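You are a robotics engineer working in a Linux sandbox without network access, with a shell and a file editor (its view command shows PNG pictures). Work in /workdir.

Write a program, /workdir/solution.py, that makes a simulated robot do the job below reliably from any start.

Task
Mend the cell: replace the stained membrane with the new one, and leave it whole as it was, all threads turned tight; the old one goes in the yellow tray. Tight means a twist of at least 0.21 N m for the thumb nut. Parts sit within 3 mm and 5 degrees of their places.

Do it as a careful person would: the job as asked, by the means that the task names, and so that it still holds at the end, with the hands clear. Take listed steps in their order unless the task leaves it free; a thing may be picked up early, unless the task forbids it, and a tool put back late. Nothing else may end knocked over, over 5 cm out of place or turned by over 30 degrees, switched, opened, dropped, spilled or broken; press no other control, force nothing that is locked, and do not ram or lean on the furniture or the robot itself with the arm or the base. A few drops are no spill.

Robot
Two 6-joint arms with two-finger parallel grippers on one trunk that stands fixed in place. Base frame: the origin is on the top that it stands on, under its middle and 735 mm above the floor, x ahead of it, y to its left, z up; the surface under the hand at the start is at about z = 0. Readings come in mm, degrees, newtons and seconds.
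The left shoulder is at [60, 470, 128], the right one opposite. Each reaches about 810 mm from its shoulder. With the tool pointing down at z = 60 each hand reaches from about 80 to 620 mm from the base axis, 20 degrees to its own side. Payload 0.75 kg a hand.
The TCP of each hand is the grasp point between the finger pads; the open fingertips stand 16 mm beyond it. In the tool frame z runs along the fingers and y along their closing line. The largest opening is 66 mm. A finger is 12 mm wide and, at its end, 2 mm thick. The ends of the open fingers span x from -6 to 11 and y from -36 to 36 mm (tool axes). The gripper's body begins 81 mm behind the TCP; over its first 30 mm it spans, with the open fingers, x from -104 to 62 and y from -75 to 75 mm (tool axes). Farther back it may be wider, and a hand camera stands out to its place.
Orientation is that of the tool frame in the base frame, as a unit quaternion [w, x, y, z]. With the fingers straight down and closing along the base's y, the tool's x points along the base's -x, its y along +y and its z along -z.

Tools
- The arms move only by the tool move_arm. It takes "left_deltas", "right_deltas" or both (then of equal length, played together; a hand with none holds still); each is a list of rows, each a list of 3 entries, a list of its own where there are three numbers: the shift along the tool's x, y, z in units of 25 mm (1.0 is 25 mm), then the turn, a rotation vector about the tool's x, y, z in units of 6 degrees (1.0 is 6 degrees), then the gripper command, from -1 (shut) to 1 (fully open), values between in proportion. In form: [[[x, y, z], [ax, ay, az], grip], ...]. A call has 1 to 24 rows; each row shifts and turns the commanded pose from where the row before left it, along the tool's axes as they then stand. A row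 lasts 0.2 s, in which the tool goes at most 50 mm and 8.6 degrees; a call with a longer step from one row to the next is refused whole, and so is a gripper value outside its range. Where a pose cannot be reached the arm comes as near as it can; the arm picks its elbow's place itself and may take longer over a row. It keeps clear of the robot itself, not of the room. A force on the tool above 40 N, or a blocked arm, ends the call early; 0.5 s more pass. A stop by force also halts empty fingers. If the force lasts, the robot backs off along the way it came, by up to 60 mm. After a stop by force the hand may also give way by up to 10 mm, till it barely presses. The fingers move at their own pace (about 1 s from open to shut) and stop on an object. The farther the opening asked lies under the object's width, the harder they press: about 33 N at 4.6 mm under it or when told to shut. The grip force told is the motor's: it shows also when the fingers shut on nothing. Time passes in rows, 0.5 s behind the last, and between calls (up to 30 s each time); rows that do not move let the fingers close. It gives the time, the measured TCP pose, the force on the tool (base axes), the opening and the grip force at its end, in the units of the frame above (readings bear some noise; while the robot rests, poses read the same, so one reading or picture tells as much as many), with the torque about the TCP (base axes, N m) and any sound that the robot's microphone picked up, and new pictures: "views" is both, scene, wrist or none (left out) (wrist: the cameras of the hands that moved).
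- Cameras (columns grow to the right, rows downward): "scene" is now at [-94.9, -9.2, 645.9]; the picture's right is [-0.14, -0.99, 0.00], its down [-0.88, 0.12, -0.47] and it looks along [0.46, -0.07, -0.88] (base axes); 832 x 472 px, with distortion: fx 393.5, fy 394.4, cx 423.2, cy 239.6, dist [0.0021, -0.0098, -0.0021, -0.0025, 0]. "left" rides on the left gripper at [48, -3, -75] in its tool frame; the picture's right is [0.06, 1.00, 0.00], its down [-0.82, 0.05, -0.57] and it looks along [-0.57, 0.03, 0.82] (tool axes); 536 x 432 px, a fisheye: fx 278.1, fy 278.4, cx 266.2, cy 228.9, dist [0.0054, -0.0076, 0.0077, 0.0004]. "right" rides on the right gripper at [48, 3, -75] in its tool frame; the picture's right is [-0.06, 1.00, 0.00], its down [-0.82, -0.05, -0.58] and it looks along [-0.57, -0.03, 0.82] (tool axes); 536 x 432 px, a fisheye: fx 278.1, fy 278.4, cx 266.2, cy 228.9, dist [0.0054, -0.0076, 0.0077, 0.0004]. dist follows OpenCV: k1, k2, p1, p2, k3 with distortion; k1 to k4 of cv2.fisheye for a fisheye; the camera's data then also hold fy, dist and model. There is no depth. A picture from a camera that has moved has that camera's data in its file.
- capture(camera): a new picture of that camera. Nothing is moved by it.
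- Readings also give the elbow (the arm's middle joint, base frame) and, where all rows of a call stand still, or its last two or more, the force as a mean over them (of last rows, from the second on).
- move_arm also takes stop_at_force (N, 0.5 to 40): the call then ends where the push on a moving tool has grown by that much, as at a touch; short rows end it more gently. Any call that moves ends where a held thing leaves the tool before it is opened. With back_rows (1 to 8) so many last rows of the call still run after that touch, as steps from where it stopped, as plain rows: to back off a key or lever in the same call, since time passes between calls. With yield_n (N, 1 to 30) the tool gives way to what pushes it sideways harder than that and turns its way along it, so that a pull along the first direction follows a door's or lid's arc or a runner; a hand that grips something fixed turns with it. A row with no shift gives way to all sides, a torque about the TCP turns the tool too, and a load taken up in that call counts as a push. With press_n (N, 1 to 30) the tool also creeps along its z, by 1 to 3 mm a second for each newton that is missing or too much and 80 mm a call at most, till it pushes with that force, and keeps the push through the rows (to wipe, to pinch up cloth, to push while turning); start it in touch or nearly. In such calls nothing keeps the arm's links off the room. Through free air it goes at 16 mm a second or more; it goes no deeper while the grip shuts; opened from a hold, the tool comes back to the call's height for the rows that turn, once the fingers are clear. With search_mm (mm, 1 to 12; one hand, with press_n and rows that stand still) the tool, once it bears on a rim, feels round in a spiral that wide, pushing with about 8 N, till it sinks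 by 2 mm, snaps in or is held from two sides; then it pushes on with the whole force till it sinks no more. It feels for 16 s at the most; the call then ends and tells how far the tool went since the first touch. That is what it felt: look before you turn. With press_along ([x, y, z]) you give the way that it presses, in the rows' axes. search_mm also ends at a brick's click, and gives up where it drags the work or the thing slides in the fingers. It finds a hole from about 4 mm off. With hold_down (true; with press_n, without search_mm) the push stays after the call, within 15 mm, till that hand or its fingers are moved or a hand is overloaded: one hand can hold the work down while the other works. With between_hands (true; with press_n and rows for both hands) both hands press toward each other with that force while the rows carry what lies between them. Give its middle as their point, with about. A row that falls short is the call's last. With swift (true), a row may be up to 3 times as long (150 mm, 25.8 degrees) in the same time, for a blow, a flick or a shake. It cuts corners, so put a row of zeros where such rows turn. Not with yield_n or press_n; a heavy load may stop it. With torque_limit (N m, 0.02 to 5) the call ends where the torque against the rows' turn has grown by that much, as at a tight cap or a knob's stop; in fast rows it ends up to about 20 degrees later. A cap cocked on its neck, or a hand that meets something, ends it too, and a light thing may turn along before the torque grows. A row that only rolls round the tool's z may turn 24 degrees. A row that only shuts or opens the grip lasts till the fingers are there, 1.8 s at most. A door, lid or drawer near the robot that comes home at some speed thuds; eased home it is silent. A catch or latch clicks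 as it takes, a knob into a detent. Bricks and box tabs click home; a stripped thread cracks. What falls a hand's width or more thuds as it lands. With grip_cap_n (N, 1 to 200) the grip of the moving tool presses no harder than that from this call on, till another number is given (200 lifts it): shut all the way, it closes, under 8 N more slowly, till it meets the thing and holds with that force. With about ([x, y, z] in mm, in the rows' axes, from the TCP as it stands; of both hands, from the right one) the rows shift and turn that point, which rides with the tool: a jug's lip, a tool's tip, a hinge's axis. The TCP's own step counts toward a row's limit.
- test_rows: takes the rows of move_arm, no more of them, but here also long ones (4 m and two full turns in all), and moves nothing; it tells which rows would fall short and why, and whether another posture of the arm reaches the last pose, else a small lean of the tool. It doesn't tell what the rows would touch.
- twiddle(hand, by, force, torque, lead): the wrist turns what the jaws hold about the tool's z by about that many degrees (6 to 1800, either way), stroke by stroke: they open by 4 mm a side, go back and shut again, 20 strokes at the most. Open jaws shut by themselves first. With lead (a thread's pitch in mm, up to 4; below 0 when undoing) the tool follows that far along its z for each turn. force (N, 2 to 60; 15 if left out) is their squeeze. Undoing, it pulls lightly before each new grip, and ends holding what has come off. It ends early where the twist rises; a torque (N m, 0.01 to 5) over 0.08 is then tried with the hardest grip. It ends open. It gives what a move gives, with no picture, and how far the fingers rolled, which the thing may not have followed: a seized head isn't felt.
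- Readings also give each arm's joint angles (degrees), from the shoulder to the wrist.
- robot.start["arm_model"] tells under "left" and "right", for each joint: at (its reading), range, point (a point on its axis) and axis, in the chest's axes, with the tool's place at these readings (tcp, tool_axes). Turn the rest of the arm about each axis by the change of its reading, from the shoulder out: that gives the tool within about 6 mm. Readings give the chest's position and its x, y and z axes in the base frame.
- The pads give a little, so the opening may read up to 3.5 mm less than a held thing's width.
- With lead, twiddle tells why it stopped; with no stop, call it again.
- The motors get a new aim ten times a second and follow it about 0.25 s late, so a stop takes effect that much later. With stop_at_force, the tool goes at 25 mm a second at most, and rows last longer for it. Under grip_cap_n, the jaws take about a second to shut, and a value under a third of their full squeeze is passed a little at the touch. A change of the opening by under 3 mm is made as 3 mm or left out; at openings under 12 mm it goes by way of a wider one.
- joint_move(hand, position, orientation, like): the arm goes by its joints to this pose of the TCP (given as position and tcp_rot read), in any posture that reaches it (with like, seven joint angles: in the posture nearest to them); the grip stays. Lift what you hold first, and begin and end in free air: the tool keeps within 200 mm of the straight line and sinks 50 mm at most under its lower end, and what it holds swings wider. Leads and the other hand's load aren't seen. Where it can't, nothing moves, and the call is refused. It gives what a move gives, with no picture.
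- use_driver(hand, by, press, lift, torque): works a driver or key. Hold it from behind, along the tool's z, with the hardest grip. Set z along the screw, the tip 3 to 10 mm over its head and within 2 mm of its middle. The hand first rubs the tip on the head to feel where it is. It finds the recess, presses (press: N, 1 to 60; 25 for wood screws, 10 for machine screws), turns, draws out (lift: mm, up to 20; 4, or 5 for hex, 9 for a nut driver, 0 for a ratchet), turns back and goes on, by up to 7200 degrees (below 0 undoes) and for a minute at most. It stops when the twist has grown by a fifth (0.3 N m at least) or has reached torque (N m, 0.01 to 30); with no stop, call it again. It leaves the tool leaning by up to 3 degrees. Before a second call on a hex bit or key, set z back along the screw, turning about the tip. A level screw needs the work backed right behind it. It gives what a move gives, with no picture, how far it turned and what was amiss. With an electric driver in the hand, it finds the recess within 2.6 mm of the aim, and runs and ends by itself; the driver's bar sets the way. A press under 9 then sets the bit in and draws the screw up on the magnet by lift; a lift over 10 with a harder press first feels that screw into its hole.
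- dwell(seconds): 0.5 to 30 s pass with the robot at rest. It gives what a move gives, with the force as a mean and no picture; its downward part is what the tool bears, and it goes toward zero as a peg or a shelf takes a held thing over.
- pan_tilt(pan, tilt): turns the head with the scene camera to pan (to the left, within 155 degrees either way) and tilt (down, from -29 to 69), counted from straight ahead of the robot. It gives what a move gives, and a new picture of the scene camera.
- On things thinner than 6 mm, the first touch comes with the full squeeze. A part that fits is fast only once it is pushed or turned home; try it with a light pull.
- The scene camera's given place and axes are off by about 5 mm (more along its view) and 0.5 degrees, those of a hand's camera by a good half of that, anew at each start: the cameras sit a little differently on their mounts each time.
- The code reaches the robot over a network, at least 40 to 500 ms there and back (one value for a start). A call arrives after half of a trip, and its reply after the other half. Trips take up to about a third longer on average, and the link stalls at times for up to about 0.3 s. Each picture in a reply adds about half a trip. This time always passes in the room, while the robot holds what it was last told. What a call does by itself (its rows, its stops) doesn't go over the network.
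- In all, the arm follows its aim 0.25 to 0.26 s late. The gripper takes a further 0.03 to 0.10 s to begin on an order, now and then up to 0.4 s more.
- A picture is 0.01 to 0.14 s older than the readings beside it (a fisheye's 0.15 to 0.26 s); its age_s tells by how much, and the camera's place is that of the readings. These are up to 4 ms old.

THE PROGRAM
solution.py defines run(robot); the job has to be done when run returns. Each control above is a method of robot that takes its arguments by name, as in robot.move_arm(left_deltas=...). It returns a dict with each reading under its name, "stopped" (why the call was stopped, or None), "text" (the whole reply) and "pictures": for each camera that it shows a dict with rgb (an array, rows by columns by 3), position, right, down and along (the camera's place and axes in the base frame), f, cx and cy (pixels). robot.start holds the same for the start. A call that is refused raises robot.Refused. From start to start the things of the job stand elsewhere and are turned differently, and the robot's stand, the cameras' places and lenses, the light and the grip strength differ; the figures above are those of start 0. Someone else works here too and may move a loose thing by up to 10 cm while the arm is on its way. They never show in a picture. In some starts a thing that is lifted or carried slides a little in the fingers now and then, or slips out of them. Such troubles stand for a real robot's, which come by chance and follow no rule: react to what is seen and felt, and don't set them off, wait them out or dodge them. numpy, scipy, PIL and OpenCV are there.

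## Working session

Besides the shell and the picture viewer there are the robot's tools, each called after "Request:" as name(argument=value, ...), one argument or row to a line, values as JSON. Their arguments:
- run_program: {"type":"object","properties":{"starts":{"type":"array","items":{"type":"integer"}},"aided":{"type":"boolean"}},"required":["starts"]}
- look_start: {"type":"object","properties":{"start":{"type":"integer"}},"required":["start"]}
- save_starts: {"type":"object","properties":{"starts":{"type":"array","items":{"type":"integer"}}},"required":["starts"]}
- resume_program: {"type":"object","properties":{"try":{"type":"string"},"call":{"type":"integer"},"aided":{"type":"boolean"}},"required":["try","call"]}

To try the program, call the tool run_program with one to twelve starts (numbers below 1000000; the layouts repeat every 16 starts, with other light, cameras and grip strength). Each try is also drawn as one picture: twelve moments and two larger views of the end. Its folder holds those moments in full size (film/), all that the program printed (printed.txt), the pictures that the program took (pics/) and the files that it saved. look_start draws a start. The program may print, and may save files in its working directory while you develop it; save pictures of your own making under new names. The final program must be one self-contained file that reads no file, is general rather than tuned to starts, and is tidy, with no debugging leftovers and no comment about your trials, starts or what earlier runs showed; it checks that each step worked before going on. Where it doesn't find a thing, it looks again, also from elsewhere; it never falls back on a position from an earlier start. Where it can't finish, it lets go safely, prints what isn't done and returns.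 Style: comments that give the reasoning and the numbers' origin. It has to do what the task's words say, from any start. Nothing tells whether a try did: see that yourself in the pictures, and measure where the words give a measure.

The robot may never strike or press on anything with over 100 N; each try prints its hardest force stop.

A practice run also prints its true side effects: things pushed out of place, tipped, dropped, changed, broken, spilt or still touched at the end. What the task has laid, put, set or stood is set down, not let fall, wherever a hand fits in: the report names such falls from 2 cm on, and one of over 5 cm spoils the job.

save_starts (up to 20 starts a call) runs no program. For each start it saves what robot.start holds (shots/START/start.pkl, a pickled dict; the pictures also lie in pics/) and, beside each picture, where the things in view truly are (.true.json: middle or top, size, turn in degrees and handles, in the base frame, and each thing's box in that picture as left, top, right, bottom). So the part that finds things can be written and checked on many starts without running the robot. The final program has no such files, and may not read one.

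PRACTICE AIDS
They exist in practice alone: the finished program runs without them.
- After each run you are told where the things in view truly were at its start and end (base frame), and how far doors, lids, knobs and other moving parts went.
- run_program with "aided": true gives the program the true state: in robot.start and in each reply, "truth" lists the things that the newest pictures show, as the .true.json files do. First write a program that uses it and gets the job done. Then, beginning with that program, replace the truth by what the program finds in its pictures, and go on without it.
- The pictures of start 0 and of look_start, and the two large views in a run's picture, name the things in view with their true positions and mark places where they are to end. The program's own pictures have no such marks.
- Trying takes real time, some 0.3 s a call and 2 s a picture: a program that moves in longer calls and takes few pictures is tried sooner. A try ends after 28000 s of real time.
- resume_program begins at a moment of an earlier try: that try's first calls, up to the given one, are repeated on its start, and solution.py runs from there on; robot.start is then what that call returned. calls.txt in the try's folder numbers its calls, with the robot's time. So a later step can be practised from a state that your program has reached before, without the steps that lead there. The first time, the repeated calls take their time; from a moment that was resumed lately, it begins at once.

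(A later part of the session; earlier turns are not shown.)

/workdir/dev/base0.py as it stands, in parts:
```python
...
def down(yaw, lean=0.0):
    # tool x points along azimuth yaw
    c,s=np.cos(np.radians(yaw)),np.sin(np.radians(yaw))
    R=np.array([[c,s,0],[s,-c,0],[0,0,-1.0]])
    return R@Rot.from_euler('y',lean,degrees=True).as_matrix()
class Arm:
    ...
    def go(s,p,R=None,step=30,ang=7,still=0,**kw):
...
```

View /workdir/pics/m.png

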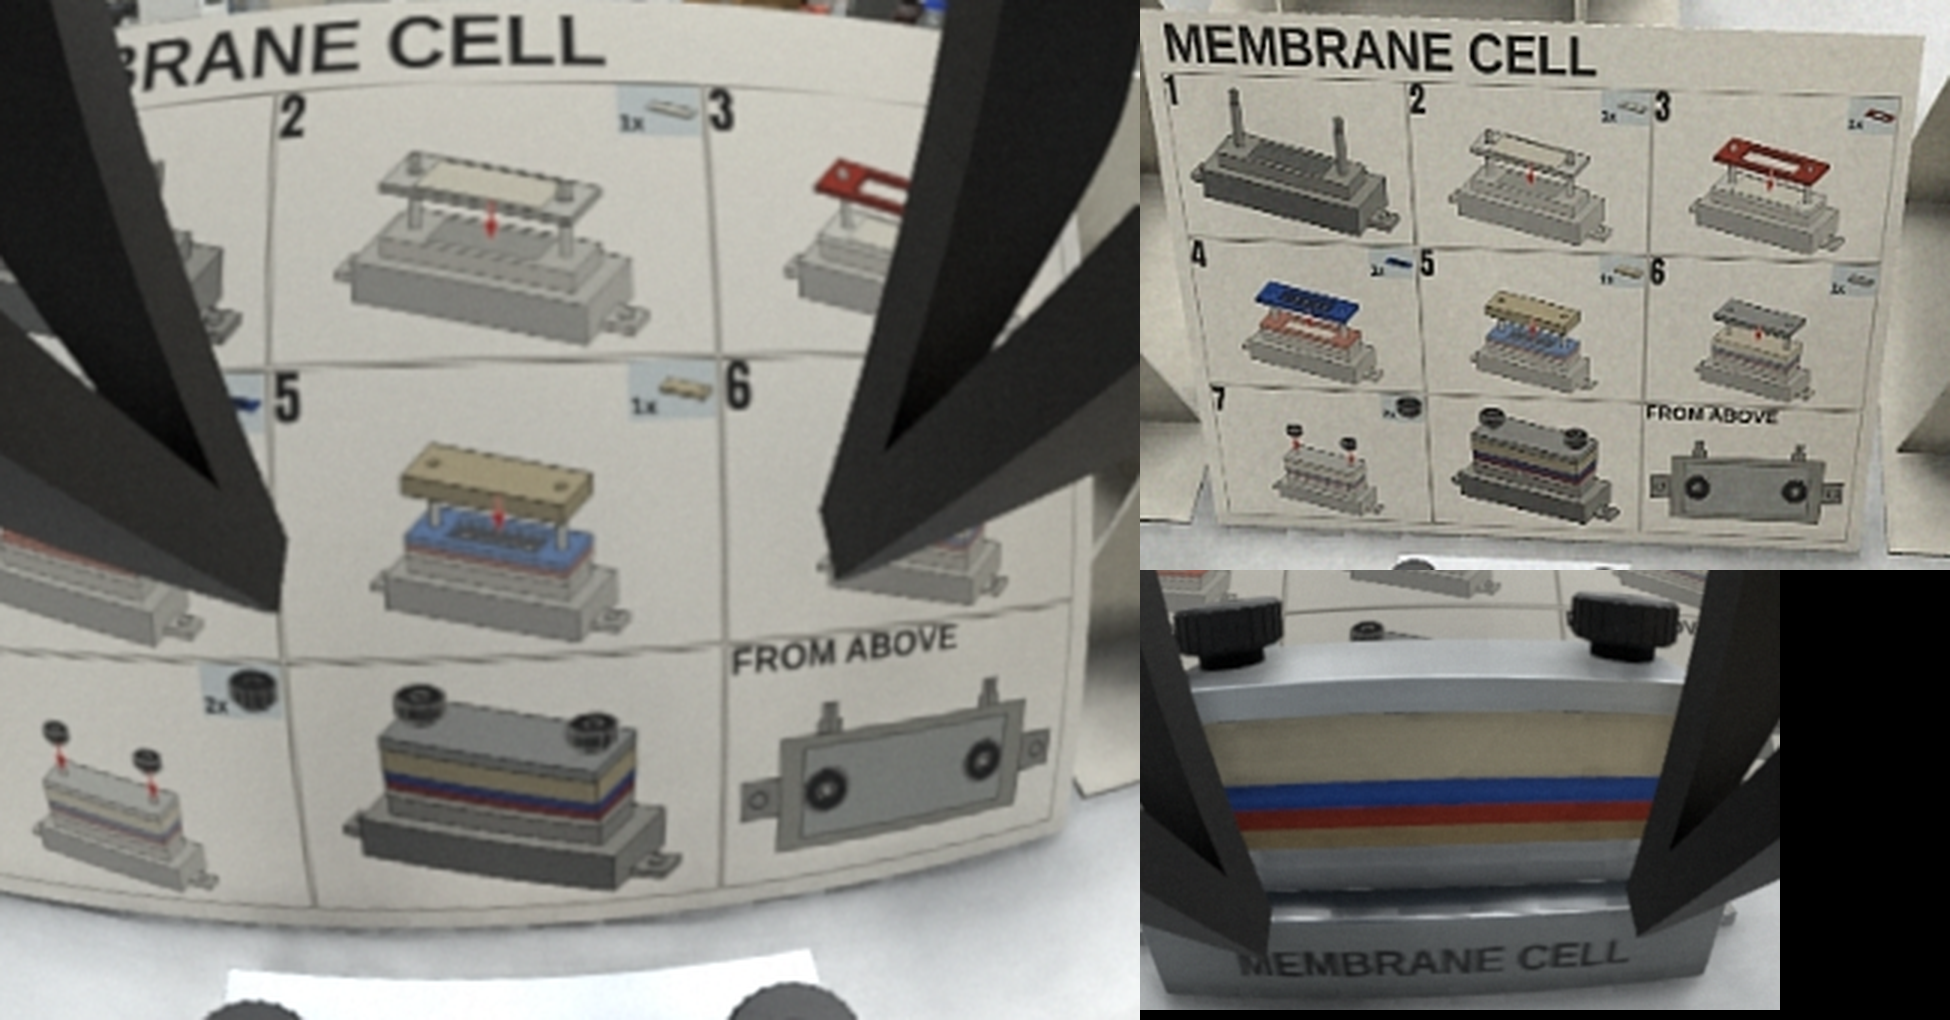

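```bash
cd /workdir; cat > dev/vis0.py <<'EOF'
import numpy as np, cv2
from scipy.spatial.transform import Rotation as Rot
from scipy import ndimage as ndi
np.set_printoptions(precision=2, suppress=True, linewidth=200)
def pose(R=None,p=(0,0,0)):
    T=np.eye(4); T[:3,3]=p
    if R is not None: T[:3,:3]=R
    return T
def inv(T): return pose(T[:3,:3].T,-T[:3,:3].T@T[:3,3])
def app(T,P): return np.asarray(P)@T[:3,:3].T+T[:3,3]
def rv(v): return Rot.from_rotvec(v).as_matrix()
def rz(d): return rv([0,0,np.radians(d)])
def logR(R): return Rot.from_matrix(R).as_rotvec()
def quatR(q): return Rot.from_quat([q[1],q[2],q[3],q[0]]).as_matrix()
class View:
    def __init__(s,pic):
        s.rgb=np.asarray(pic['rgb']); s.h,s.w=s.rgb.shape[:2]
        R=np.array([pic['right'],pic['down'],pic['along']],float).T
        u,_,vt=np.linalg.svd(R); s.T=pose(u@vt,pic['position'])
        s.f=np.array([pic['f'],pic.get('fy',pic['f'])]); s.c=np.array([pic['cx'],pic['cy']])
        s.k=np.array(pic['dist'],float); s.fish=pic['model']=='fisheye'
        s.img=cv2.GaussianBlur(s.rgb.astype(np.float32),(0,0),0.7)
    def px(s,P):
        P=np.asarray(P,float); k=s.k
        if s.fish:
            r=np.hypot(P[...,0],P[...,1])+1e-9; t=np.arctan2(r,P[...,2]); t2=t*t
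            d=t*(1+t2*(k[0]+t2*(k[1]+t2*(k[2]+t2*k[3]))))
            return P[...,:2]*(d/r)[...,None]*s.f+s.c
        x,y=P[...,0]/P[...,2],P[...,1]/P[...,2]; r2=x*x+y*y
        g=1+r2*(k[0]+r2*(k[1]+r2*k[4]))
        return np.stack([x*g+2*k[2]*x*y+k[3]*(r2+2*x*x),y*g+k[2]*(r2+2*y*y)+2*k[3]*x*y],-1)*s.f+s.c
    def ray(s,uv):
        uv=np.asarray(uv,float); m=(uv-s.c)/s.f; k=s.k
        if s.fish:
            d=np.hypot(m[...,0],m[...,1])+1e-9; t=d.copy()
            for _ in range(6):
                t2=t*t; t=d/(1+t2*(k[0]+t2*(k[1]+t2*(k[2]+t2*k[3]))))
            return np.concatenate([m*(np.sin(t)/d)[...,None],np.cos(t)[...,None]],-1)
        x=m.copy()
        for _ in range(6):
            x=x+m-(s.px(np.concatenate([x,np.ones_like(x[...,:1])],-1))-s.c)/s.f
        r=np.concatenate([x,np.ones_like(x[...,:1])],-1); return r/np.linalg.norm(r,axis=-1,keepdims=True)
    def at(s,uv,img=None):
        img=s.img if img is None else img
        sh=uv.shape[:-1]; m=uv.reshape(sh[0],-1,2).astype(np.float32)
        o=cv2.remap(img,m[...,0],m[...,1],cv2.INTER_LINEAR,borderMode=cv2.BORDER_REPLICATE)
        return o.reshape(sh+img.shape[2:])
def on_plane(view,T,uv,z):
    d=view.ray(uv)@T[:3,:3].T
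    return T[:3,3]+d*((z-T[2,3])/d[...,2])[...,None]
class Shape:
    def __init__(s): s.boxes=[]; s.cyls=[]; s.P=np.zeros((0,3)); s.D=np.zeros((0,3)); s.tag=[]
    def line(s,a,b,tag='',step=6):
        a,b=np.array(a,float),np.array(b,float); L=np.linalg.norm(b-a); n=max(1,int(L/step))
        t=((np.arange(n)+.5)/n)[:,None]
        s.P=np.vstack([s.P,a+t*(b-a)]); s.D=np.vstack([s.D,np.tile((b-a)/L,(n,1))]); s.tag+=[tag]*n
    def ring(s,c,r,tag='',n=16):
        a=np.arange(n)*2*np.pi/n; e=np.stack([np.cos(a),np.sin(a),0*a],1)
        s.P=np.vstack([s.P,np.array(c)+r*e]); s.D=np.vstack([s.D,np.stack([-e[:,1],e[:,0],0*a],1)]); s.tag+=[tag]*n
    def rect(s,l,w,z,tag='',c=(0,0)):
        q=[(c[0]+a*l/2,c[1]+b*w/2,z) for a,b in((1,1),(-1,1),(-1,-1),(1,-1))]
        for i in range(4): s.line(q[i],q[(i+1)%4],tag+('L' if i%2==0 else 'E'))
    def box(s,l,w,z0,z1,c=(0,0)): s.boxes.append((np.array([c[0]-l/2,c[1]-w/2,z0]),np.array([c[0]+l/2,c[1]+w/2,z1])))
    def cyl(s,c,r,z0,z1): s.cyls.append((np.array(c,float),r,z0,z1))
    def hidden(s,eye,P,grow=-0.05):
        d=eye-P; d=np.where(np.abs(d)<1e-9,1e-9,d); h=np.zeros(len(P),bool)
        for lo,hi in s.boxes:
            a,b=(lo-grow-P)/d,(hi+grow-P)/d
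            h|=np.maximum(np.minimum(a,b).max(1),0)<np.minimum(np.maximum(a,b).min(1),1)
        for c,r,z0,z1 in s.cyls:
            a,b=(z0-grow-P[:,2])/d[:,2],(z1+grow-P[:,2])/d[:,2]
            lo,hi=np.maximum(np.minimum(a,b),0),np.minimum(np.maximum(a,b),1)
            t=np.clip(((c-P[:,:2])*d[:,:2]).sum(1)/(d[:,:2]**2).sum(1),lo,np.maximum(hi,lo))
            h|=(lo<hi)&(np.linalg.norm(P[:,:2]+t[:,None]*d[:,:2]-c,axis=1)<r+grow)
        return h
def draw(view,C,shape,sc=2,img=None,col=(0,255,0)):
    im=cv2.resize(view.rgb,None,fx=sc,fy=sc,interpolation=cv2.INTER_CUBIC) if img is None else img
    v=~shape.hidden(inv(C)[:3,3],shape.P)
    for u in view.px(app(C,shape.P[v])): cv2.circle(im,tuple(int(round(((x+.5)*sc-.5)*16)) for x in u),16,col,-1,cv2.LINE_AA,4)
    return im
def save(name,ims,cols=2):
    h=max(i.shape[0] for i in ims); w=max(i.shape[1] for i in ims)
    W=np.zeros((h*((len(ims)+cols-1)//cols),w*cols,3),np.uint8)
    for k,i in enumerate(ims): W[h*(k//cols):h*(k//cols)+i.shape[0],w*(k%cols):w*(k%cols)+i.shape[1]]=i
    cv2.imwrite(name,W[...,::-1])
EOF
cat > dev/t1.py <<'EOF'
import sys; sys.path.insert(0,'dev')
from vis0 import *
import pickle
log=pickle.load(open('runs/002_start0/log.pkl','rb'))
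print(log[0]['truth'] if not isinstance(log[0]['truth'],list) else log[0]['truth'][:2], log[0]['taken'])
S=Shape()
S.rect(132,56,85,'top'); S.box(132,56,77,85); S.rect(132,56,77,'b')
for w,z0,z1 in((54,61,77),(52,54,61),(50,48,54),(48,42,48)): S.rect(132,w,z0,'s'); S.box(132,w,z0,z1)
for u in(-52,52): S.ring((u,0,102),14,'nut'); S.cyl((u,0),14,91,102)
W=pose(rz(-90),(310,-65,0))
ims=[]
for i in (2,5,7,8):
    v=View(log[i]['pictures']['right'])
    ims.append(draw(v,inv(v.T)@W,S,1.7))
save('pics/m.png',ims)
EOF
python3 dev/t1.py
```

```text
[{'name': 'new membrane', 'centre': [153.0, 152.0, 21.0], 'size': [132.0, 48.0, 6.0], 'yaw': -56.0, 'tilt': 0, 'foot_top_z': [18.0, 24.0]}, {'name': 'seal frame', 'centre': [310.0, -65.0, 51.0], 'size': [132.0, 50.0, 6.0], 'yaw': -90.0, 'tilt': 0, 'foot_top_z': [48.0, 54.0]}] 
```

View /workdir/pics/m.png

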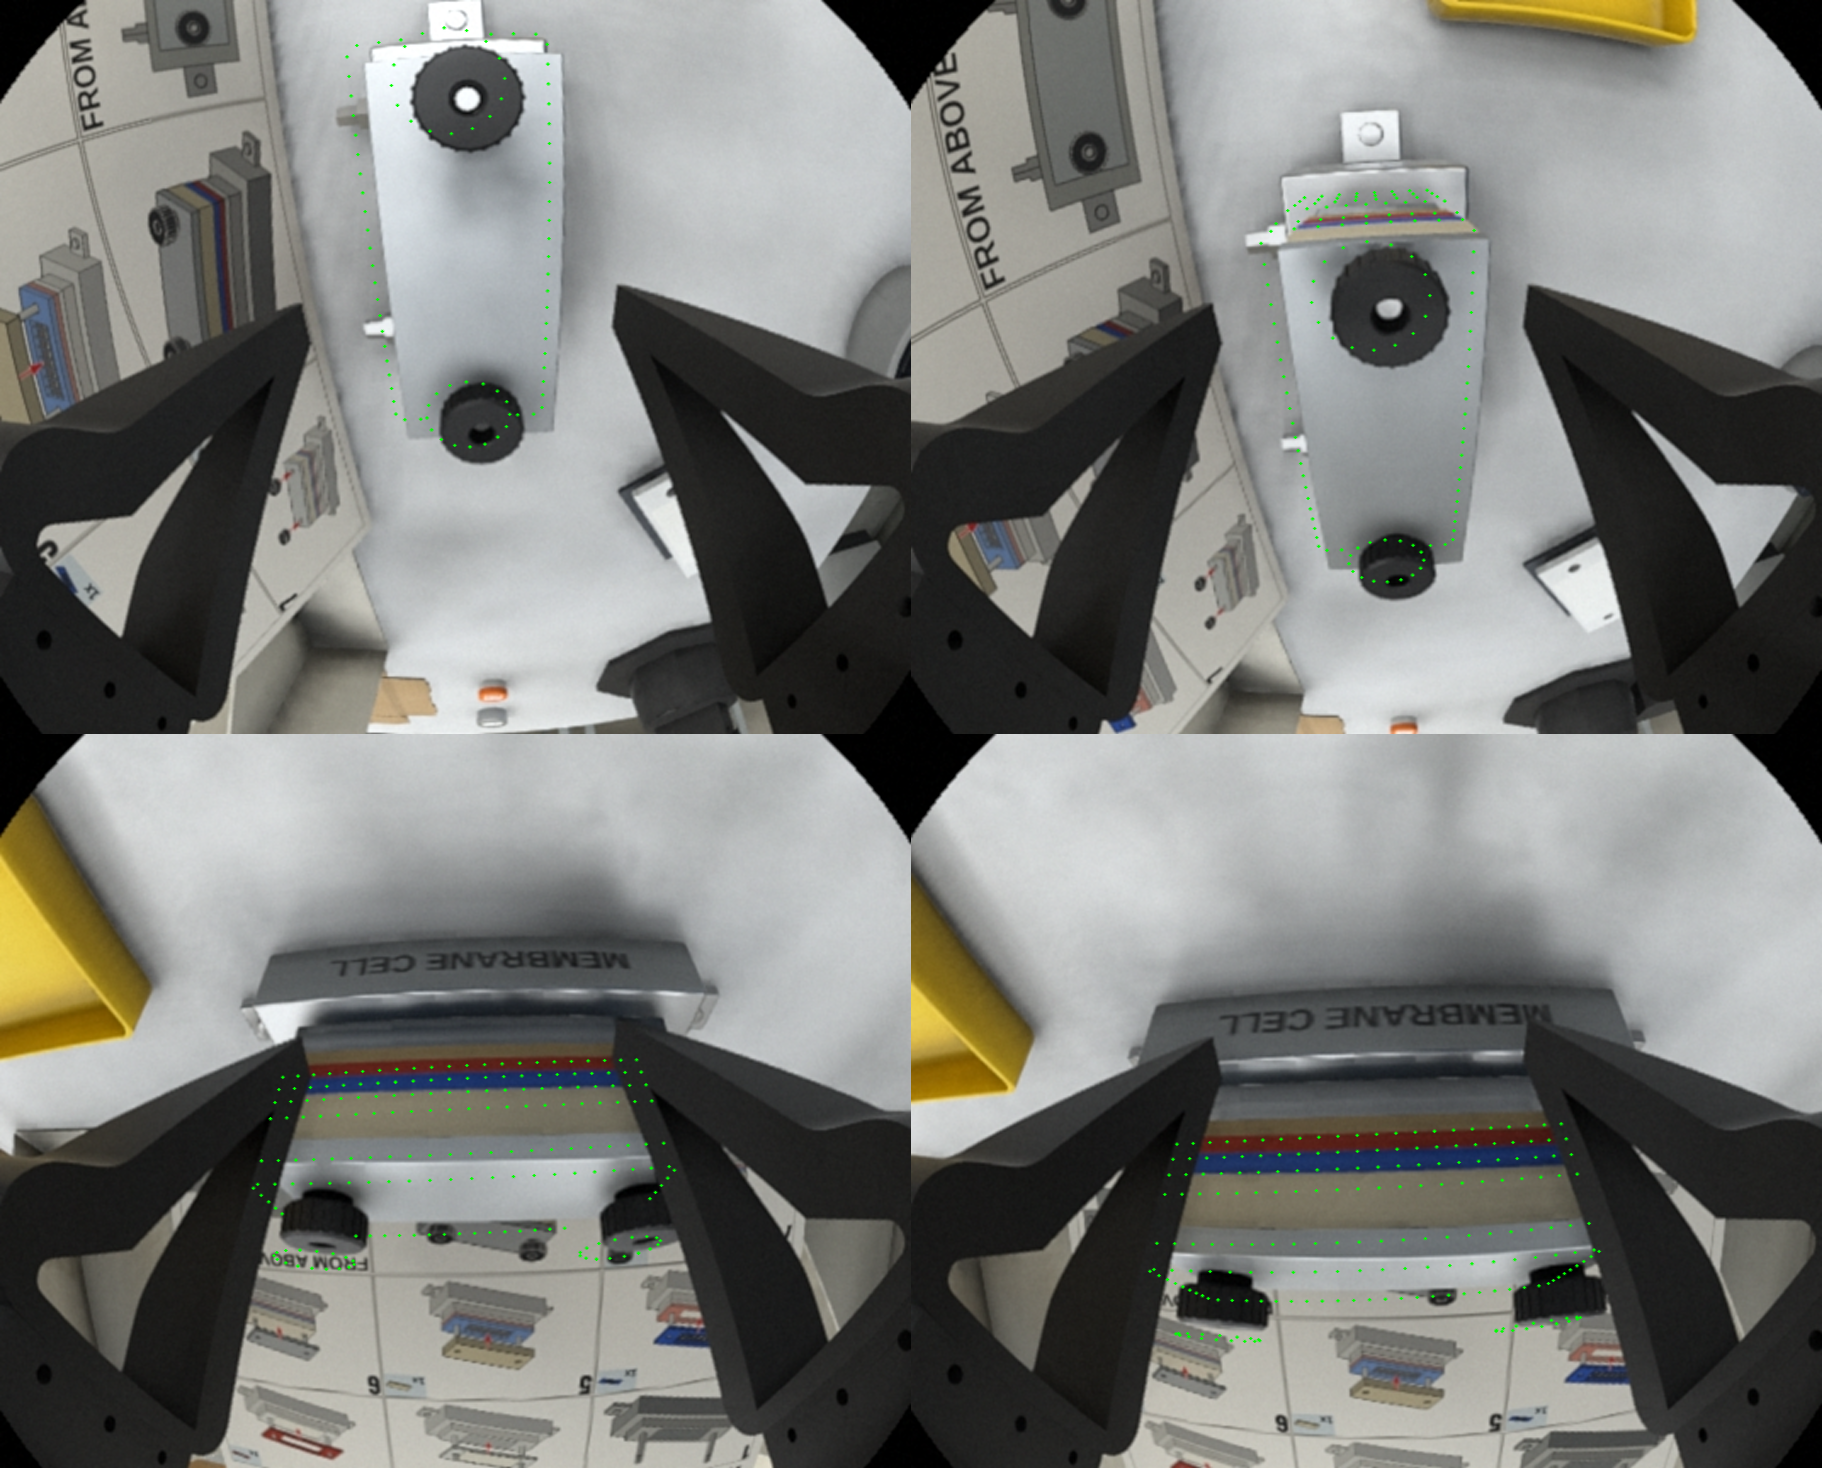

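```bash
cd /workdir; cat dev/base0.py > solution.py; cat >> solution.py <<'EOF'
def run(robot):
    log=[]
    Arm.show=lambda s,tag='':None
    cell=None
    for t in robot.start['truth']:
        if t['name']=='clamp plate': cell=np.array(t['centre'])*[1,1,0]
    side='right' if cell[1]<0 else 'left'; sg=-1 if side=='right' else 1
    A=Arm(robot,side); B=Arm(robot,'left' if side=='right' else 'right')
    B.go([200,-sg*330,270])
    def snap(tag,c=side):
        r=robot.capture(camera=c); log.append(dict(tag=tag,pic=r['pictures'][c],r={k:v for k,v in A.r.items() if k not in('pictures','truth')},cp=A.cp.copy(),cR=A.cR.copy()))
    D=down(sg*90)
    A.go(cell+[-30,sg*130,230],D,still=2); snap('far')
    c=cell+[0,sg*20,150]
    for d in ([30,0,0],[-30,0,0],[0,30,0],[0,-30,0],[0,0,30],[0,0,-20]):
        A.go(c+d,D,still=2); snap('off'); A.go(c,D,step=10,still=2); snap('back')
    for ax in range(3):
      for a in (-12,12):
        A.go(c,Rot.from_rotvec(np.eye(3)[ax]*np.radians(a)).as_matrix()@D,still=2); snap('tilt'); A.go(c,D,ang=3,still=2); snap('back')
    for a in (45,90,135,180):
        A.go(cell+[0,0,160],down(sg*(90+a)),still=2); snap('roll')
    A.go(cell+[0,0,160],D)
    for a in (-45,-90):
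        A.go(cell+[0,0,160],down(sg*(90+a)),still=2); snap('roll')
    for d in ([-60,sg*50,130],[-60,sg*130,90],[-80,sg*50,200],[0,sg*150,120]):
        A.go(cell+d,D,still=2); snap('wide')
    A.go([200,sg*60,120],D,still=2)
    for g in (1,.7,.45,0.,-.2,-.5,-1):
        A.grip=g; A.go(A.cp,still=5); snap('finger')
    pickle.dump(dict(log=log,cell=cell,side=side,model=robot.start['arm_model'],chest=robot.start['chest position']),open('log.pkl','wb'))
EOF
```

```text
(no output)
```

Request:
run_program(
  starts=[0,15,5],
  aided=true,
)

```text
start 0: the program ran to its end; ended at 119 s after 88 calls; force stops 0; side effects: none; picture: runs/003_start0/film.png
truly, at the start (base frame, mm): new membrane middle [153.0, 152.0, 21.0], turned -56.0 degrees; seal frame middle [310.0, -65.0, 51.0], turned -90.0 degrees; feed spacer middle [310.0, -65.0, 57.0], turned -90.0 degrees; cover block middle [310.0, -65.0, 69.0], turned -90.0 degrees; clamp plate middle [310.0, -65.0, 81.0], turned -90.0 degrees; thumb nut middle [310.0, -13.0, 93.0], turned -90.0 degrees; thumb nut middle [310.0, -117.0, 93.0], turned -90.0 degrees; stained membrane middle [310.0, -65.0, 45.0], turned -90.0 degrees; yellow tray inside top [230.0, -300.0, 4.0], turned -90.0 degrees; cell leaflet middle [488.0, -63.0, 133.0], turned -89.0 degrees; tray middle [230.0, -300.0, 14.0], turned -90.0 degrees; membrane rest middle [153.0, 152.0, 9.0], turned -56.0 degrees; model leaflet middle [620.0, -391.0, 133.0], turned 0.0 degrees; oxygen stem middle [382.0, -600.0, 53.0], turned 90.0 degrees; oxygen stem middle [318.0, -600.0, 53.0], turned 90.0 degrees; oxygen stem middle [445.0, -600.0, 53.0], turned 90.0 degrees
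truly, at the end (base frame, mm): new membrane middle [153.0, 152.0, 21.0], turned -56.0 degrees; seal frame middle [310.0, -65.0, 51.0], turned -90.0 degrees; feed spacer middle [310.0, -65.0, 57.0], turned -90.0 degrees; cover block middle [310.0, -65.0, 69.0], turned -90.0 degrees; clamp plate middle [310.0, -65.0, 81.0], turned -90.0 degrees; thumb nut middle [310.0, -13.0, 93.0], turned -90.0 degrees; thumb nut middle [310.0, -117.0, 93.0], turned -90.0 degrees; stained membrane middle [310.0, -65.0, 45.0], turned -90.0 degrees; yellow tray inside top [230.0, -300.0, 4.0], turned -90.0 degrees; membrane rest middle [153.0, 152.0, 9.0], turned -56.0 degrees; tray middle [230.0, -300.0, 14.0], turned -90.0 degrees; cell leaflet middle [488.0, -63.0, 133.0], turned -89.0 degrees; desiccant pot middle [300.0, 470.0, 10.0], turned 175.0 degrees; powder tin middle [300.0, 590.0, 10.0], turned -170.0 degrees; brown sample box right front ear middle [456.0, 414.0, 2.0], turned to -0.0 degrees (shut 90.0, open 0.0); brown sample box inner wall middle [403.0, 520.0, 2.0], turned to 0.0 degrees (shut 90.0, open 0.0)
truly, parts that move: brown sample box right front ear turns from 90 (shut) to 0 (open) degrees: -0 at the start, -0 to -0 on the way, -0 at the end; brown sample box inner wall turns from 90 (shut) to 0 (open) degrees: 0 at the start, 0 to 0 on the way, 0 at the end

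start 15: the program ran to its end; ended at 128 s after 88 calls; force stops 0; side effects: none; picture: runs/003_start15/film.png
truly, at the start (base frame, mm): new membrane middle [109.0, 206.0, 21.0], turned -75.0 degrees; seal frame middle [310.0, 85.0, 51.0], turned -90.0 degrees; feed spacer middle [310.0, 85.0, 57.0], turned -90.0 degrees; cover block middle [310.0, 85.0, 69.0], turned -90.0 degrees; clamp plate middle [310.0, 85.0, 81.0], turned -90.0 degrees; thumb nut middle [310.0, 137.0, 93.0], turned -90.0 degrees; thumb nut middle [310.0, 33.0, 93.0], turned -90.0 degrees; stained membrane middle [310.0, 85.0, 45.0], turned -90.0 degrees; yellow tray inside top [230.0, -150.0, 4.0], turned -90.0 degrees; cell leaflet middle [490.0, 88.0, 133.0], turned -91.0 degrees; tray middle [230.0, -150.0, 14.0], turned -90.0 degrees; membrane rest middle [109.0, 206.0, 9.0], turned -75.0 degrees; model leaflet middle [620.0, -241.0, 133.0], turned 0.0 degrees; oxygen stem middle [318.0, -450.0, 53.0], turned 90.0 degrees; oxygen stem middle [382.0, -450.0, 53.0], turned 90.0 degrees; oxygen stem middle [255.0, -450.0, 53.0], turned 90.0 degrees
truly, at the end (base frame, mm): new membrane middle [109.0, 206.0, 21.0], turned -75.0 degrees; seal frame middle [310.0, 85.0, 51.0], turned -90.0 degrees; feed spacer middle [310.0, 85.0, 57.0], turned -90.0 degrees; cover block middle [310.0, 85.0, 69.0], turned -90.0 degrees; clamp plate middle [310.0, 85.0, 81.0], turned -90.0 degrees; thumb nut middle [310.0, 137.0, 93.0], turned -90.0 degrees; thumb nut middle [310.0, 33.0, 93.0], turned -90.0 degrees; stained membrane middle [310.0, 85.0, 45.0], turned -90.0 degrees; yellow tray inside top [230.0, -150.0, 4.0], turned -90.0 degrees; membrane rest middle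 [109.0, 206.0, 9.0], turned -75.0 degrees; tray middle [230.0, -150.0, 14.0], turned -90.0 degrees; oxygen stem middle [255.0, -450.0, 53.0], turned 90.0 degrees; oxygen stem middle [318.0, -450.0, 53.0], turned 90.0 degrees; cell leaflet middle [490.0, 88.0, 133.0], turned -91.0 degrees; oxygen stem middle [382.0, -450.0, 53.0], turned 90.0 degrees; spacer tube middle [252.0, -530.0, 44.0], turned 0.0 degrees

start 5: the program ran to its end; ended at 114 s after 88 calls; force stops 0; side effects: none; picture: runs/003_start5/film.png
truly, at the start (base frame, mm): new membrane middle [84.0, 194.0, 21.0], turned -127.0 degrees; seal frame middle [260.0, -15.0, 51.0], turned -90.0 degrees; feed spacer middle [260.0, -15.0, 57.0], turned -90.0 degrees; cover block middle [260.0, -15.0, 69.0], turned -90.0 degrees; clamp plate middle [260.0, -15.0, 81.0], turned -90.0 degrees; thumb nut middle [260.0, 37.0, 93.0], turned -90.0 degrees; thumb nut middle [260.0, -67.0, 93.0], turned -90.0 degrees; stained membrane middle [260.0, -15.0, 45.0], turned -90.0 degrees; yellow tray inside top [180.0, -250.0, 4.0], turned -90.0 degrees; cell leaflet middle [424.0, -14.0, 133.0], turned -92.0 degrees; tray middle [180.0, -250.0, 14.0], turned -90.0 degrees; model leaflet middle [570.0, -341.0, 133.0], turned 0.0 degrees; membrane rest middle [84.0, 194.0, 9.0], turned -127.0 degrees; oxygen stem middle [332.0, -550.0, 53.0], turned 90.0 degrees; oxygen stem middle [395.0, -550.0, 53.0], turned 90.0 degrees; oxygen stem middle [268.0, -550.0, 53.0], turned 90.0 degrees
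truly, at the end (base frame, mm): new membrane middle [84.0, 194.0, 21.0], turned -127.0 degrees; seal frame middle [260.0, -15.0, 51.0], turned -90.0 degrees; feed spacer middle [260.0, -15.0, 57.0], turned -90.0 degrees; cover block middle [260.0, -15.0, 69.0], turned -90.0 degrees; clamp plate middle [260.0, -15.0, 81.0], turned -90.0 degrees; thumb nut middle [260.0, 37.0, 93.0], turned -90.0 degrees; thumb nut middle [260.0, -67.0, 93.0], turned -90.0 degrees; stained membrane middle [260.0, -15.0, 45.0], turned -90.0 degrees; yellow tray inside top [180.0, -250.0, 4.0], turned -90.0 degrees; cell leaflet middle [424.0, -14.0, 133.0], turned -92.0 degrees; tray middle [180.0, -250.0, 14.0], turned -90.0 degrees; membrane rest middle [84.0, 194.0, 9.0], turned -127.0 degrees; desiccant pot middle [250.0, 520.0, 10.0], turned 175.0 degrees; brown sample box right front ear middle [406.0, 464.0, 2.0], turned to -0.0 degrees (shut 90.0, open 0.0); brown sample box inner wall middle [353.0, 570.0, 2.0], turned to 0.0 degrees (shut 90.0, open 0.0); brown sample box wall top middle [380.0, 570.0, 2.0], turned to -0.0 degrees (shut 90.0, open 0.0)
truly, parts that move: brown sample box right front ear turns from 90 (shut) to 0 (open) degrees: -0 at the start, -0 to -0 on the way, -0 at the end; brown sample box inner wall turns from 90 (shut) to 0 (open) degrees: 0 at the start, 0 to 0 on the way, 0 at the end; brown sample box wall top turns from 90 (shut) to 0 (open) degrees: -0 at the start, -0 to -0 on the way, -0 at the end
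```

```bash
cd /workdir; cat runs/003_start*/printed.txt; cat > dev/t2.py <<'EOF'
import sys; sys.path.insert(0,'dev')
from vis0 import *
import pickle
ims=[]
for s in (0,15,5):
    d=pickle.load(open(f'runs/003_start{s}/log.pkl','rb')); log=d['log']
    for i in (0,2,28,32,-7,-1): ims.append(cv2.resize(log[i]['pic']['rgb'],None,fx=.6,fy=.6,interpolation=cv2.INTER_AREA))
save('pics/m.png',ims,6)
EOF
python3 dev/t2.py
```

```text
(no output)
```

View /workdir/pics/m.png

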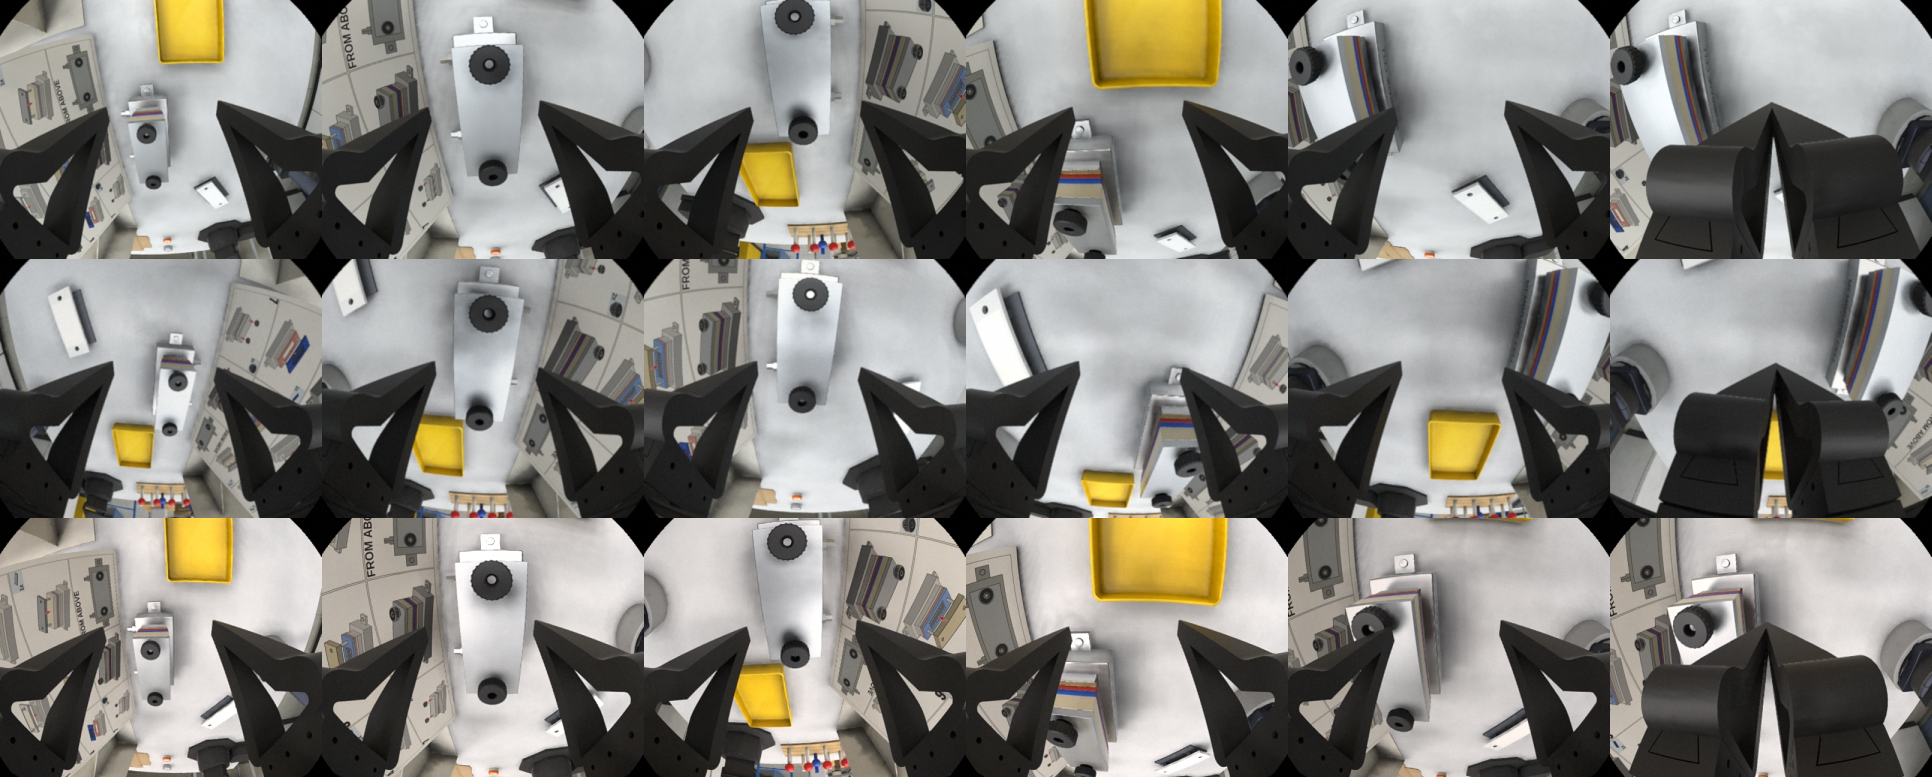

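```bash
cd /workdir; cat >> dev/vis0.py <<'EOF'
def nudge(C,x):
    # small motion of the object in its own frame about its origin
    return C@pose(rv(x[3:]),x[:3])
def diff(C0,C):
    D=inv(C0)@C; return np.r_[D[:3,3],logR(D[:3,:3])]
def edge_maps(view,blur):
    key=('maps',blur)
    if not hasattr(view,'cache'): view.cache={}
    if key not in view.cache:
        g=np.log(view.img+25)
        gx,gy=cv2.Sobel(g,cv2.CV_32F,1,0)/8,cv2.Sobel(g,cv2.CV_32F,0,1)/8
        xx,xy,yy=[cv2.GaussianBlur((a*b).mean(2),(0,0),0.8) for a,b in((gx,gx),(gx,gy),(gy,gy))]
        m=np.sqrt((xx-yy)**2+4*xy*xy); ang=0.5*np.arctan2(2*xy,xx-yy)
        s=m/(m+0.02**2)
        out=[]
        k=cv2.getStructuringElement(cv2.MORPH_ELLIPSE,(2*blur+1,)*2)
        for b in range(12):
            e=(s*np.cos(ang-b*np.pi/12)**16).astype(np.float32)
            e=cv2.GaussianBlur(cv2.dilate(e,k),(0,0),blur*.6+.3)
            out.append(e)
        view.cache[key]=np.array(out)
    return view.cache[key]
def usable(view,uv,mask):
    ok=(uv[...,0]>2)&(uv[...,0]<view.w-3)&(uv[...,1]>2)&(uv[...,1]<view.h-3)
    i=np.clip(np.rint(uv).astype(int),0,[view.w-1,view.h-1])
    return ok&(~mask[i[...,1],i[...,0]] if mask is not None else True),i
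def search(view,shape,C,sig,mask=None,n=3000,rng=np.random.default_rng(0)):
    v=~shape.hidden(inv(C)[:3,3],shape.P); P,D=shape.P[v],shape.D[v]
    best=[C]
    for blur,scale in((4,1.0),(2,.3),(1,.12)):
        maps=edge_maps(view,blur); cand=[]
        for B in best:
            x=rng.normal(size=(n//len(best),6))*sig*scale; x[0]=0
            Rs=B[:3,:3]@Rot.from_rotvec(x[:,3:]).as_matrix(); ts=x[:,:3]@B[:3,:3].T+B[:3,3]
            uv=view.px(np.einsum('nij,pj->npi',Rs,P)+ts[:,None])
            t=view.px(app(B,P+D))-view.px(app(B,P)); b=np.rint((np.arctan2(t[:,1],t[:,0])+np.pi/2)/np.pi*12).astype(int)%12
            ok,i=usable(view,uv,mask)
            sc=np.where(ok,maps[b[None],i[...,1],i[...,0]],.3).mean(1)
            cand+=[(sc[k],pose(Rs[k],ts[k])) for k in np.argsort(-sc)[:6]]
        cand.sort(key=lambda c:-c[0]); best=[c[1] for c in cand[:6]]
    return best[0],cand[0][0]
def measure(view,shape,C,mask,sigma):
    v=~shape.hidden(inv(C)[:3,3],shape.P); P,D=shape.P[v],shape.D[v]
    uv=view.px(app(C,P)); t=view.px(app(C,P+D))-uv; L=np.linalg.norm(t,axis=1); t/=L[:,None]+1e-9
    n=np.stack([-t[:,1],t[:,0]],1); W=int(np.ceil(2.5*sigma+2)); o=np.arange(-W,W+.1,.5)
    ok=usable(view,uv,mask)[0]&(L>.15)
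    idx=np.nonzero(v)[0][ok]; P,uv,t,n=P[ok],uv[ok],t[ok],n[ok]
    pts=uv[:,None,None]+o[None,:,None,None]*n[:,None,None]+np.arange(-2,2.1)[None,None,:,None]*t[:,None,None]
    prof=view.at(pts).mean(2)
    g=np.linalg.norm(prof[:,2:]-prof[:,:-2],axis=2)/1.73; o=o[1:-1]
    g[~usable(view,uv[:,None]+o[None,:,None]*n[:,None],mask)[0]]=0
    peak=(g[:,1:-1]>=g[:,:-2])&(g[:,1:-1]>g[:,2:])&(g[:,:-2]>0)&(g[:,2:]>0)
    off=o[1:-1]+.25*(g[:,:-2]-g[:,2:])/np.minimum(g[:,:-2]-2*g[:,1:-1]+g[:,2:],-1e-6)
    s=g[:,1:-1]**2/(g[:,1:-1]**2+3.0**2)
    w=np.where(peak,s*np.exp(-.5*(np.where(peak,off,0)/sigma)**2),0); k=w.argmax(1); a=np.arange(len(k))
    return idx,P,uv,n,np.where(w[a,k]>0,off[a,k],0),w[a,k]
def fit(view,shape,C,sig,mask=None,C0=None,sigmas=(4,3,2,1.5,1,1,.7,.7)):
    C0=C if C0 is None else C0
    for sigma in sigmas:
        idx,P,uv,n,off,w=measure(view,shape,C,mask,sigma)
        J=np.stack([((view.px(app(nudge(C,e*1e-4),P))-uv)*n).sum(1)/1e-4 for e in np.eye(6)],1)
        W=w/(sigma**2)
        H=J.T@(J*W[:,None])+np.diag(1/sig**2)
        C=nudge(C,np.linalg.solve(H,J.T@(W*off)-diff(C0,C)/sig**2))
    return C,w.mean(),np.sqrt(np.diag(np.linalg.inv(H)))
def finger_mask(view):
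    g=view.img.max(2)<75
    n,l=cv2.connectedComponents(cv2.morphologyEx(g.astype(np.uint8),cv2.MORPH_OPEN,np.ones((3,3))))
    ids=set(l[-1])|set(l[:,0])|set(l[:,-1]); ids.discard(0)
    return cv2.dilate(np.isin(l,list(ids)).astype(np.uint8),np.ones((7,7)))>0
EOF
cat > dev/t3.py <<'EOF'
import sys; sys.path.insert(0,'dev')
from vis0 import *
import pickle,time
S=Shape()
Z=85
S.rect(132,56,0,'top'); S.box(132,56,-8,0); S.rect(132,56,-8,'b')
for w,z0,z1 in((54,61,77),(52,54,61),(50,48,54),(48,42,48)): S.rect(132,w,z0-Z,'s%d'%z0); S.box(132,w,z0-Z,z1-Z)
for u in(-52,52): S.ring((u,0,17),13.5,'nut');S.ring((u,0,6),13.5,'nutb'); S.cyl((u,0),13.5,6,17)
ims=[]
for s in (0,15,5):
    d=pickle.load(open(f'runs/003_start{s}/log.pkl','rb')); log=d['log']
    W=pose(rz(-90),d['cell']+[0,0,Z])
    for i,e in enumerate(log[:35]):
        v=View(e['pic']); m=finger_mask(v); t=time.time()
        sig=np.r_[7,7,5,np.radians([3,3,3])]
        C0=inv(v.T)@W
        C,sc=search(v,S,C0,sig,m)
        C,q,sd=fit(v,S,C,sig,m,C0)
        e['true']=W@inv(C); e['q']=q; e['sd']=sd
        E=e['true']@inv(v.T); p=np.array(e['r'][d['side']+'_position'])
        if s==0: print(s,i,e['tag'],'%.2f %.2f'%(sc,q),'tcp err',app(E,p)-p,'rot',np.degrees(logR(E[:3,:3])),'sd',sd[:3],np.degrees(sd[3:]),'%.2f'%(time.time()-t))
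        if i in(2,32): ims.append(draw(v,C,S,1.2))
    pickle.dump(d,open(f'dev/cal{s}.pkl','wb'))
save('pics/m.png',ims,3)
EOF
python3 dev/t3.py
```

```text
0 0 far 0.83 0.74 tcp err [ 3.06 -3.38  1.15] rot [-2.6   0.49 -0.13] sd [0.3  0.1  0.47] [0.45 0.22 0.12] 1.82
0 1 off 0.83 0.71 tcp err [ 3.94 -1.41 -1.54] rot [-2.85 -0.27  0.51] sd [0.07 0.06 0.17] [0.33 0.15 0.07] 1.67
0 2 back 0.84 0.73 tcp err [ 4.84 -1.51 -0.6 ] rot [-3.69  0.49  0.16] sd [0.09 0.06 0.2 ] [0.35 0.21 0.08] 1.53
0 3 off 0.80 0.67 tcp err [ 3.8  -2.07 -0.67] rot [-3.52 -0.2  -0.12] sd [0.09 0.08 0.21] [0.34 0.22 0.09] 1.53
0 4 back 0.85 0.70 tcp err [ 4.7  -1.62 -1.46] rot [-3.11  0.23  0.08] sd [0.07 0.06 0.18] [0.37 0.16 0.08] 1.53
0 5 off 0.84 0.73 tcp err [ 5.64 -1.13 -1.66] rot [-3.98  0.97  0.09] sd [0.08 0.06 0.19] [0.34 0.23 0.08] 1.29
0 6 back 0.80 0.73 tcp err [ 4.29 -1.96 -0.72] rot [-3.69 -0.15  0.03] sd [0.1  0.06 0.2 ] [0.34 0.22 0.08] 1.32
0 7 off 0.87 0.66 tcp err [ 3.28 -2.69 -0.3 ] rot [-2.85 -0.65 -0.03] sd [0.08 0.07 0.2 ] [0.36 0.15 0.08] 1.49
0 8 back 0.85 0.70 tcp err [ 5.22 -0.94 -1.39] rot [-3.18  0.74  0.15] sd [0.07 0.06 0.18] [0.36 0.15 0.08] 1.51
0 9 off 0.86 0.73 tcp err [ 5.06 -0.33 -1.52] rot [-3.45  0.69  0.1 ] sd [0.08 0.07 0.21] [0.42 0.17 0.09] 1.45
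0 10 back 0.85 0.72 tcp err [ 5.24 -1.27 -1.61] rot [-3.17  0.79  0.18] sd [0.07 0.06 0.18] [0.37 0.14 0.08] 1.57
0 11 off 0.86 0.71 tcp err [ 5.26 -1.14 -1.09] rot [-3.62  0.74  0.19] sd [0.07 0.06 0.18] [0.31 0.2  0.07] 1.51
0 12 back 0.85 0.67 tcp err [ 4.09 -1.87 -1.39] rot [-2.89 -0.05  0.09] sd [0.07 0.06 0.17] [0.37 0.14 0.08] 1.48
0 13 tilt 0.82 0.74 tcp err [ 4.4  -1.67  1.43] rot [-4.02 -0.19 -0.28] sd [0.1  0.06 0.23] [0.37 0.26 0.08] 1.29
0 14 back 0.80 0.73 tcp err [ 4.06 -1.94 -0.36] rot [-3.65 -0.29  0.02] sd [0.1  0.06 0.2 ] [0.34 0.22 0.08] 1.47
0 15 tilt 0.87 0.64 tcp err [ 2.68 -1.68 -2.23] rot [-2.8  -0.59  0.36] sd [0.07 0.06 0.16] [0.33 0.14 0.07] 1.51
0 16 back 0.85 0.70 tcp err [ 5.2  -1.04 -1.67] rot [-3.26  0.8   0.13] sd [0.07 0.06 0.17] [0.36 0.15 0.08] 1.46
0 17 tilt 0.83 0.74 tcp err [ 6.04 -1.3  -0.28] rot [-3.52  0.13 -0.37] sd [0.09 0.06 0.2 ] [0.33 0.21 0.08] 1.65
0 18 back 0.85 0.72 tcp err [ 4.71 -1.32 -1.22] rot [-3.17  0.43  0.14] sd [0.07 0.06 0.17] [0.37 0.14 0.08] 1.51
0 19 tilt 0.85 0.67 tcp err [ 3.14 -2.3  -1.86] rot [-2.69  0.6   0.07] sd [0.07 0.06 0.18] [0.34 0.15 0.08] 1.52
0 20 back 0.83 0.71 tcp err [ 4.65 -1.35 -0.65] rot [-3.71  0.26  0.13] sd [0.09 0.06 0.21] [0.36 0.22 0.08] 1.48
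0 21 tilt 0.81 0.75 tcp err [ 4.66 -2.14 -0.41] rot [-3.59  0.02 -0.04] sd [0.09 0.06 0.2 ] [0.34 0.22 0.08] 1.39
0 22 back 0.81 0.73 tcp err [ 4.8  -1.77 -0.53] rot [-3.62  0.23  0.12] sd [0.09 0.06 0.2 ] [0.35 0.21 0.08] 1.50
0 23 tilt 0.83 0.72 tcp err [ 3.73 -1.1  -0.48] rot [-3.84 -0.27  0.11] sd [0.09 0.06 0.21] [0.35 0.22 0.08] 1.50
0 24 back 0.84 0.73 tcp err [ 4.38 -1.52 -0.78] rot [-3.67  0.33  0.11] sd [0.09 0.06 0.21] [0.35 0.22 0.08] 1.53
0 25 roll 0.72 0.76 tcp err [ 5.88 -2.27 -0.57] rot [-3.65  0.7  -0.77] sd [0.13 0.08 0.32] [0.4  0.37 0.11] 1.52
0 26 roll 0.88 0.49 tcp err [ 7.41 -5.71 -1.48] rot [-2.81  2.65  0.04] sd [0.13 0.07 0.3 ] [0.46 0.47 0.11] 1.61
0 27 roll 0.86 0.74 tcp err [ 1.97 -7.73 -2.58] rot [-2.2  -1.5   0.17] sd [0.11 0.06 0.18] [0.27 0.28 0.08] 1.36
0 28 roll 0.81 0.65 tcp err [ 2.14 -6.48  0.09] rot [-1.78  0.24  0.05] sd [0.12 0.06 0.24] [0.37 0.25 0.08] 1.30
0 29 roll 0.81 0.73 tcp err [ 3.11 -1.11 -1.61] rot [-3.54 -0.13  0.71] sd [0.1  0.07 0.2 ] [0.29 0.28 0.09] 1.38
0 30 roll 0.69 0.67 tcp err [-0.67  1.16  0.23] rot [-3.07 -2.11  0.25] sd [0.27 0.09 0.33] [0.31 0.58 0.13] 1.51
0 31 wide 0.75 0.70 tcp err [ 5.45 -3.76 -1.76] rot [-2.23  0.29  0.38] sd [0.09 0.08 0.22] [0.14 0.17 0.07] 1.94
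0 32 wide 0.74 0.61 tcp err [ 5.18 -5.66  0.69] rot [-1.67  3.37  0.68] sd [0.29 0.1  0.23] [0.18 0.18 0.1 ] 1.99
0 33 wide 0.83 0.59 tcp err [13.97 -2.43 10.96] rot [-4.04  5.28  0.05] sd [0.14 0.11 0.38] [0.28 0.22 0.11] 2.01
0 34 wide 0.84 0.76 tcp err [ 4.27 -3.92 -1.72] rot [-2.1   0.88  0.35] sd [0.29 0.08 0.22] [0.3  0.13 0.11] 1.49
```

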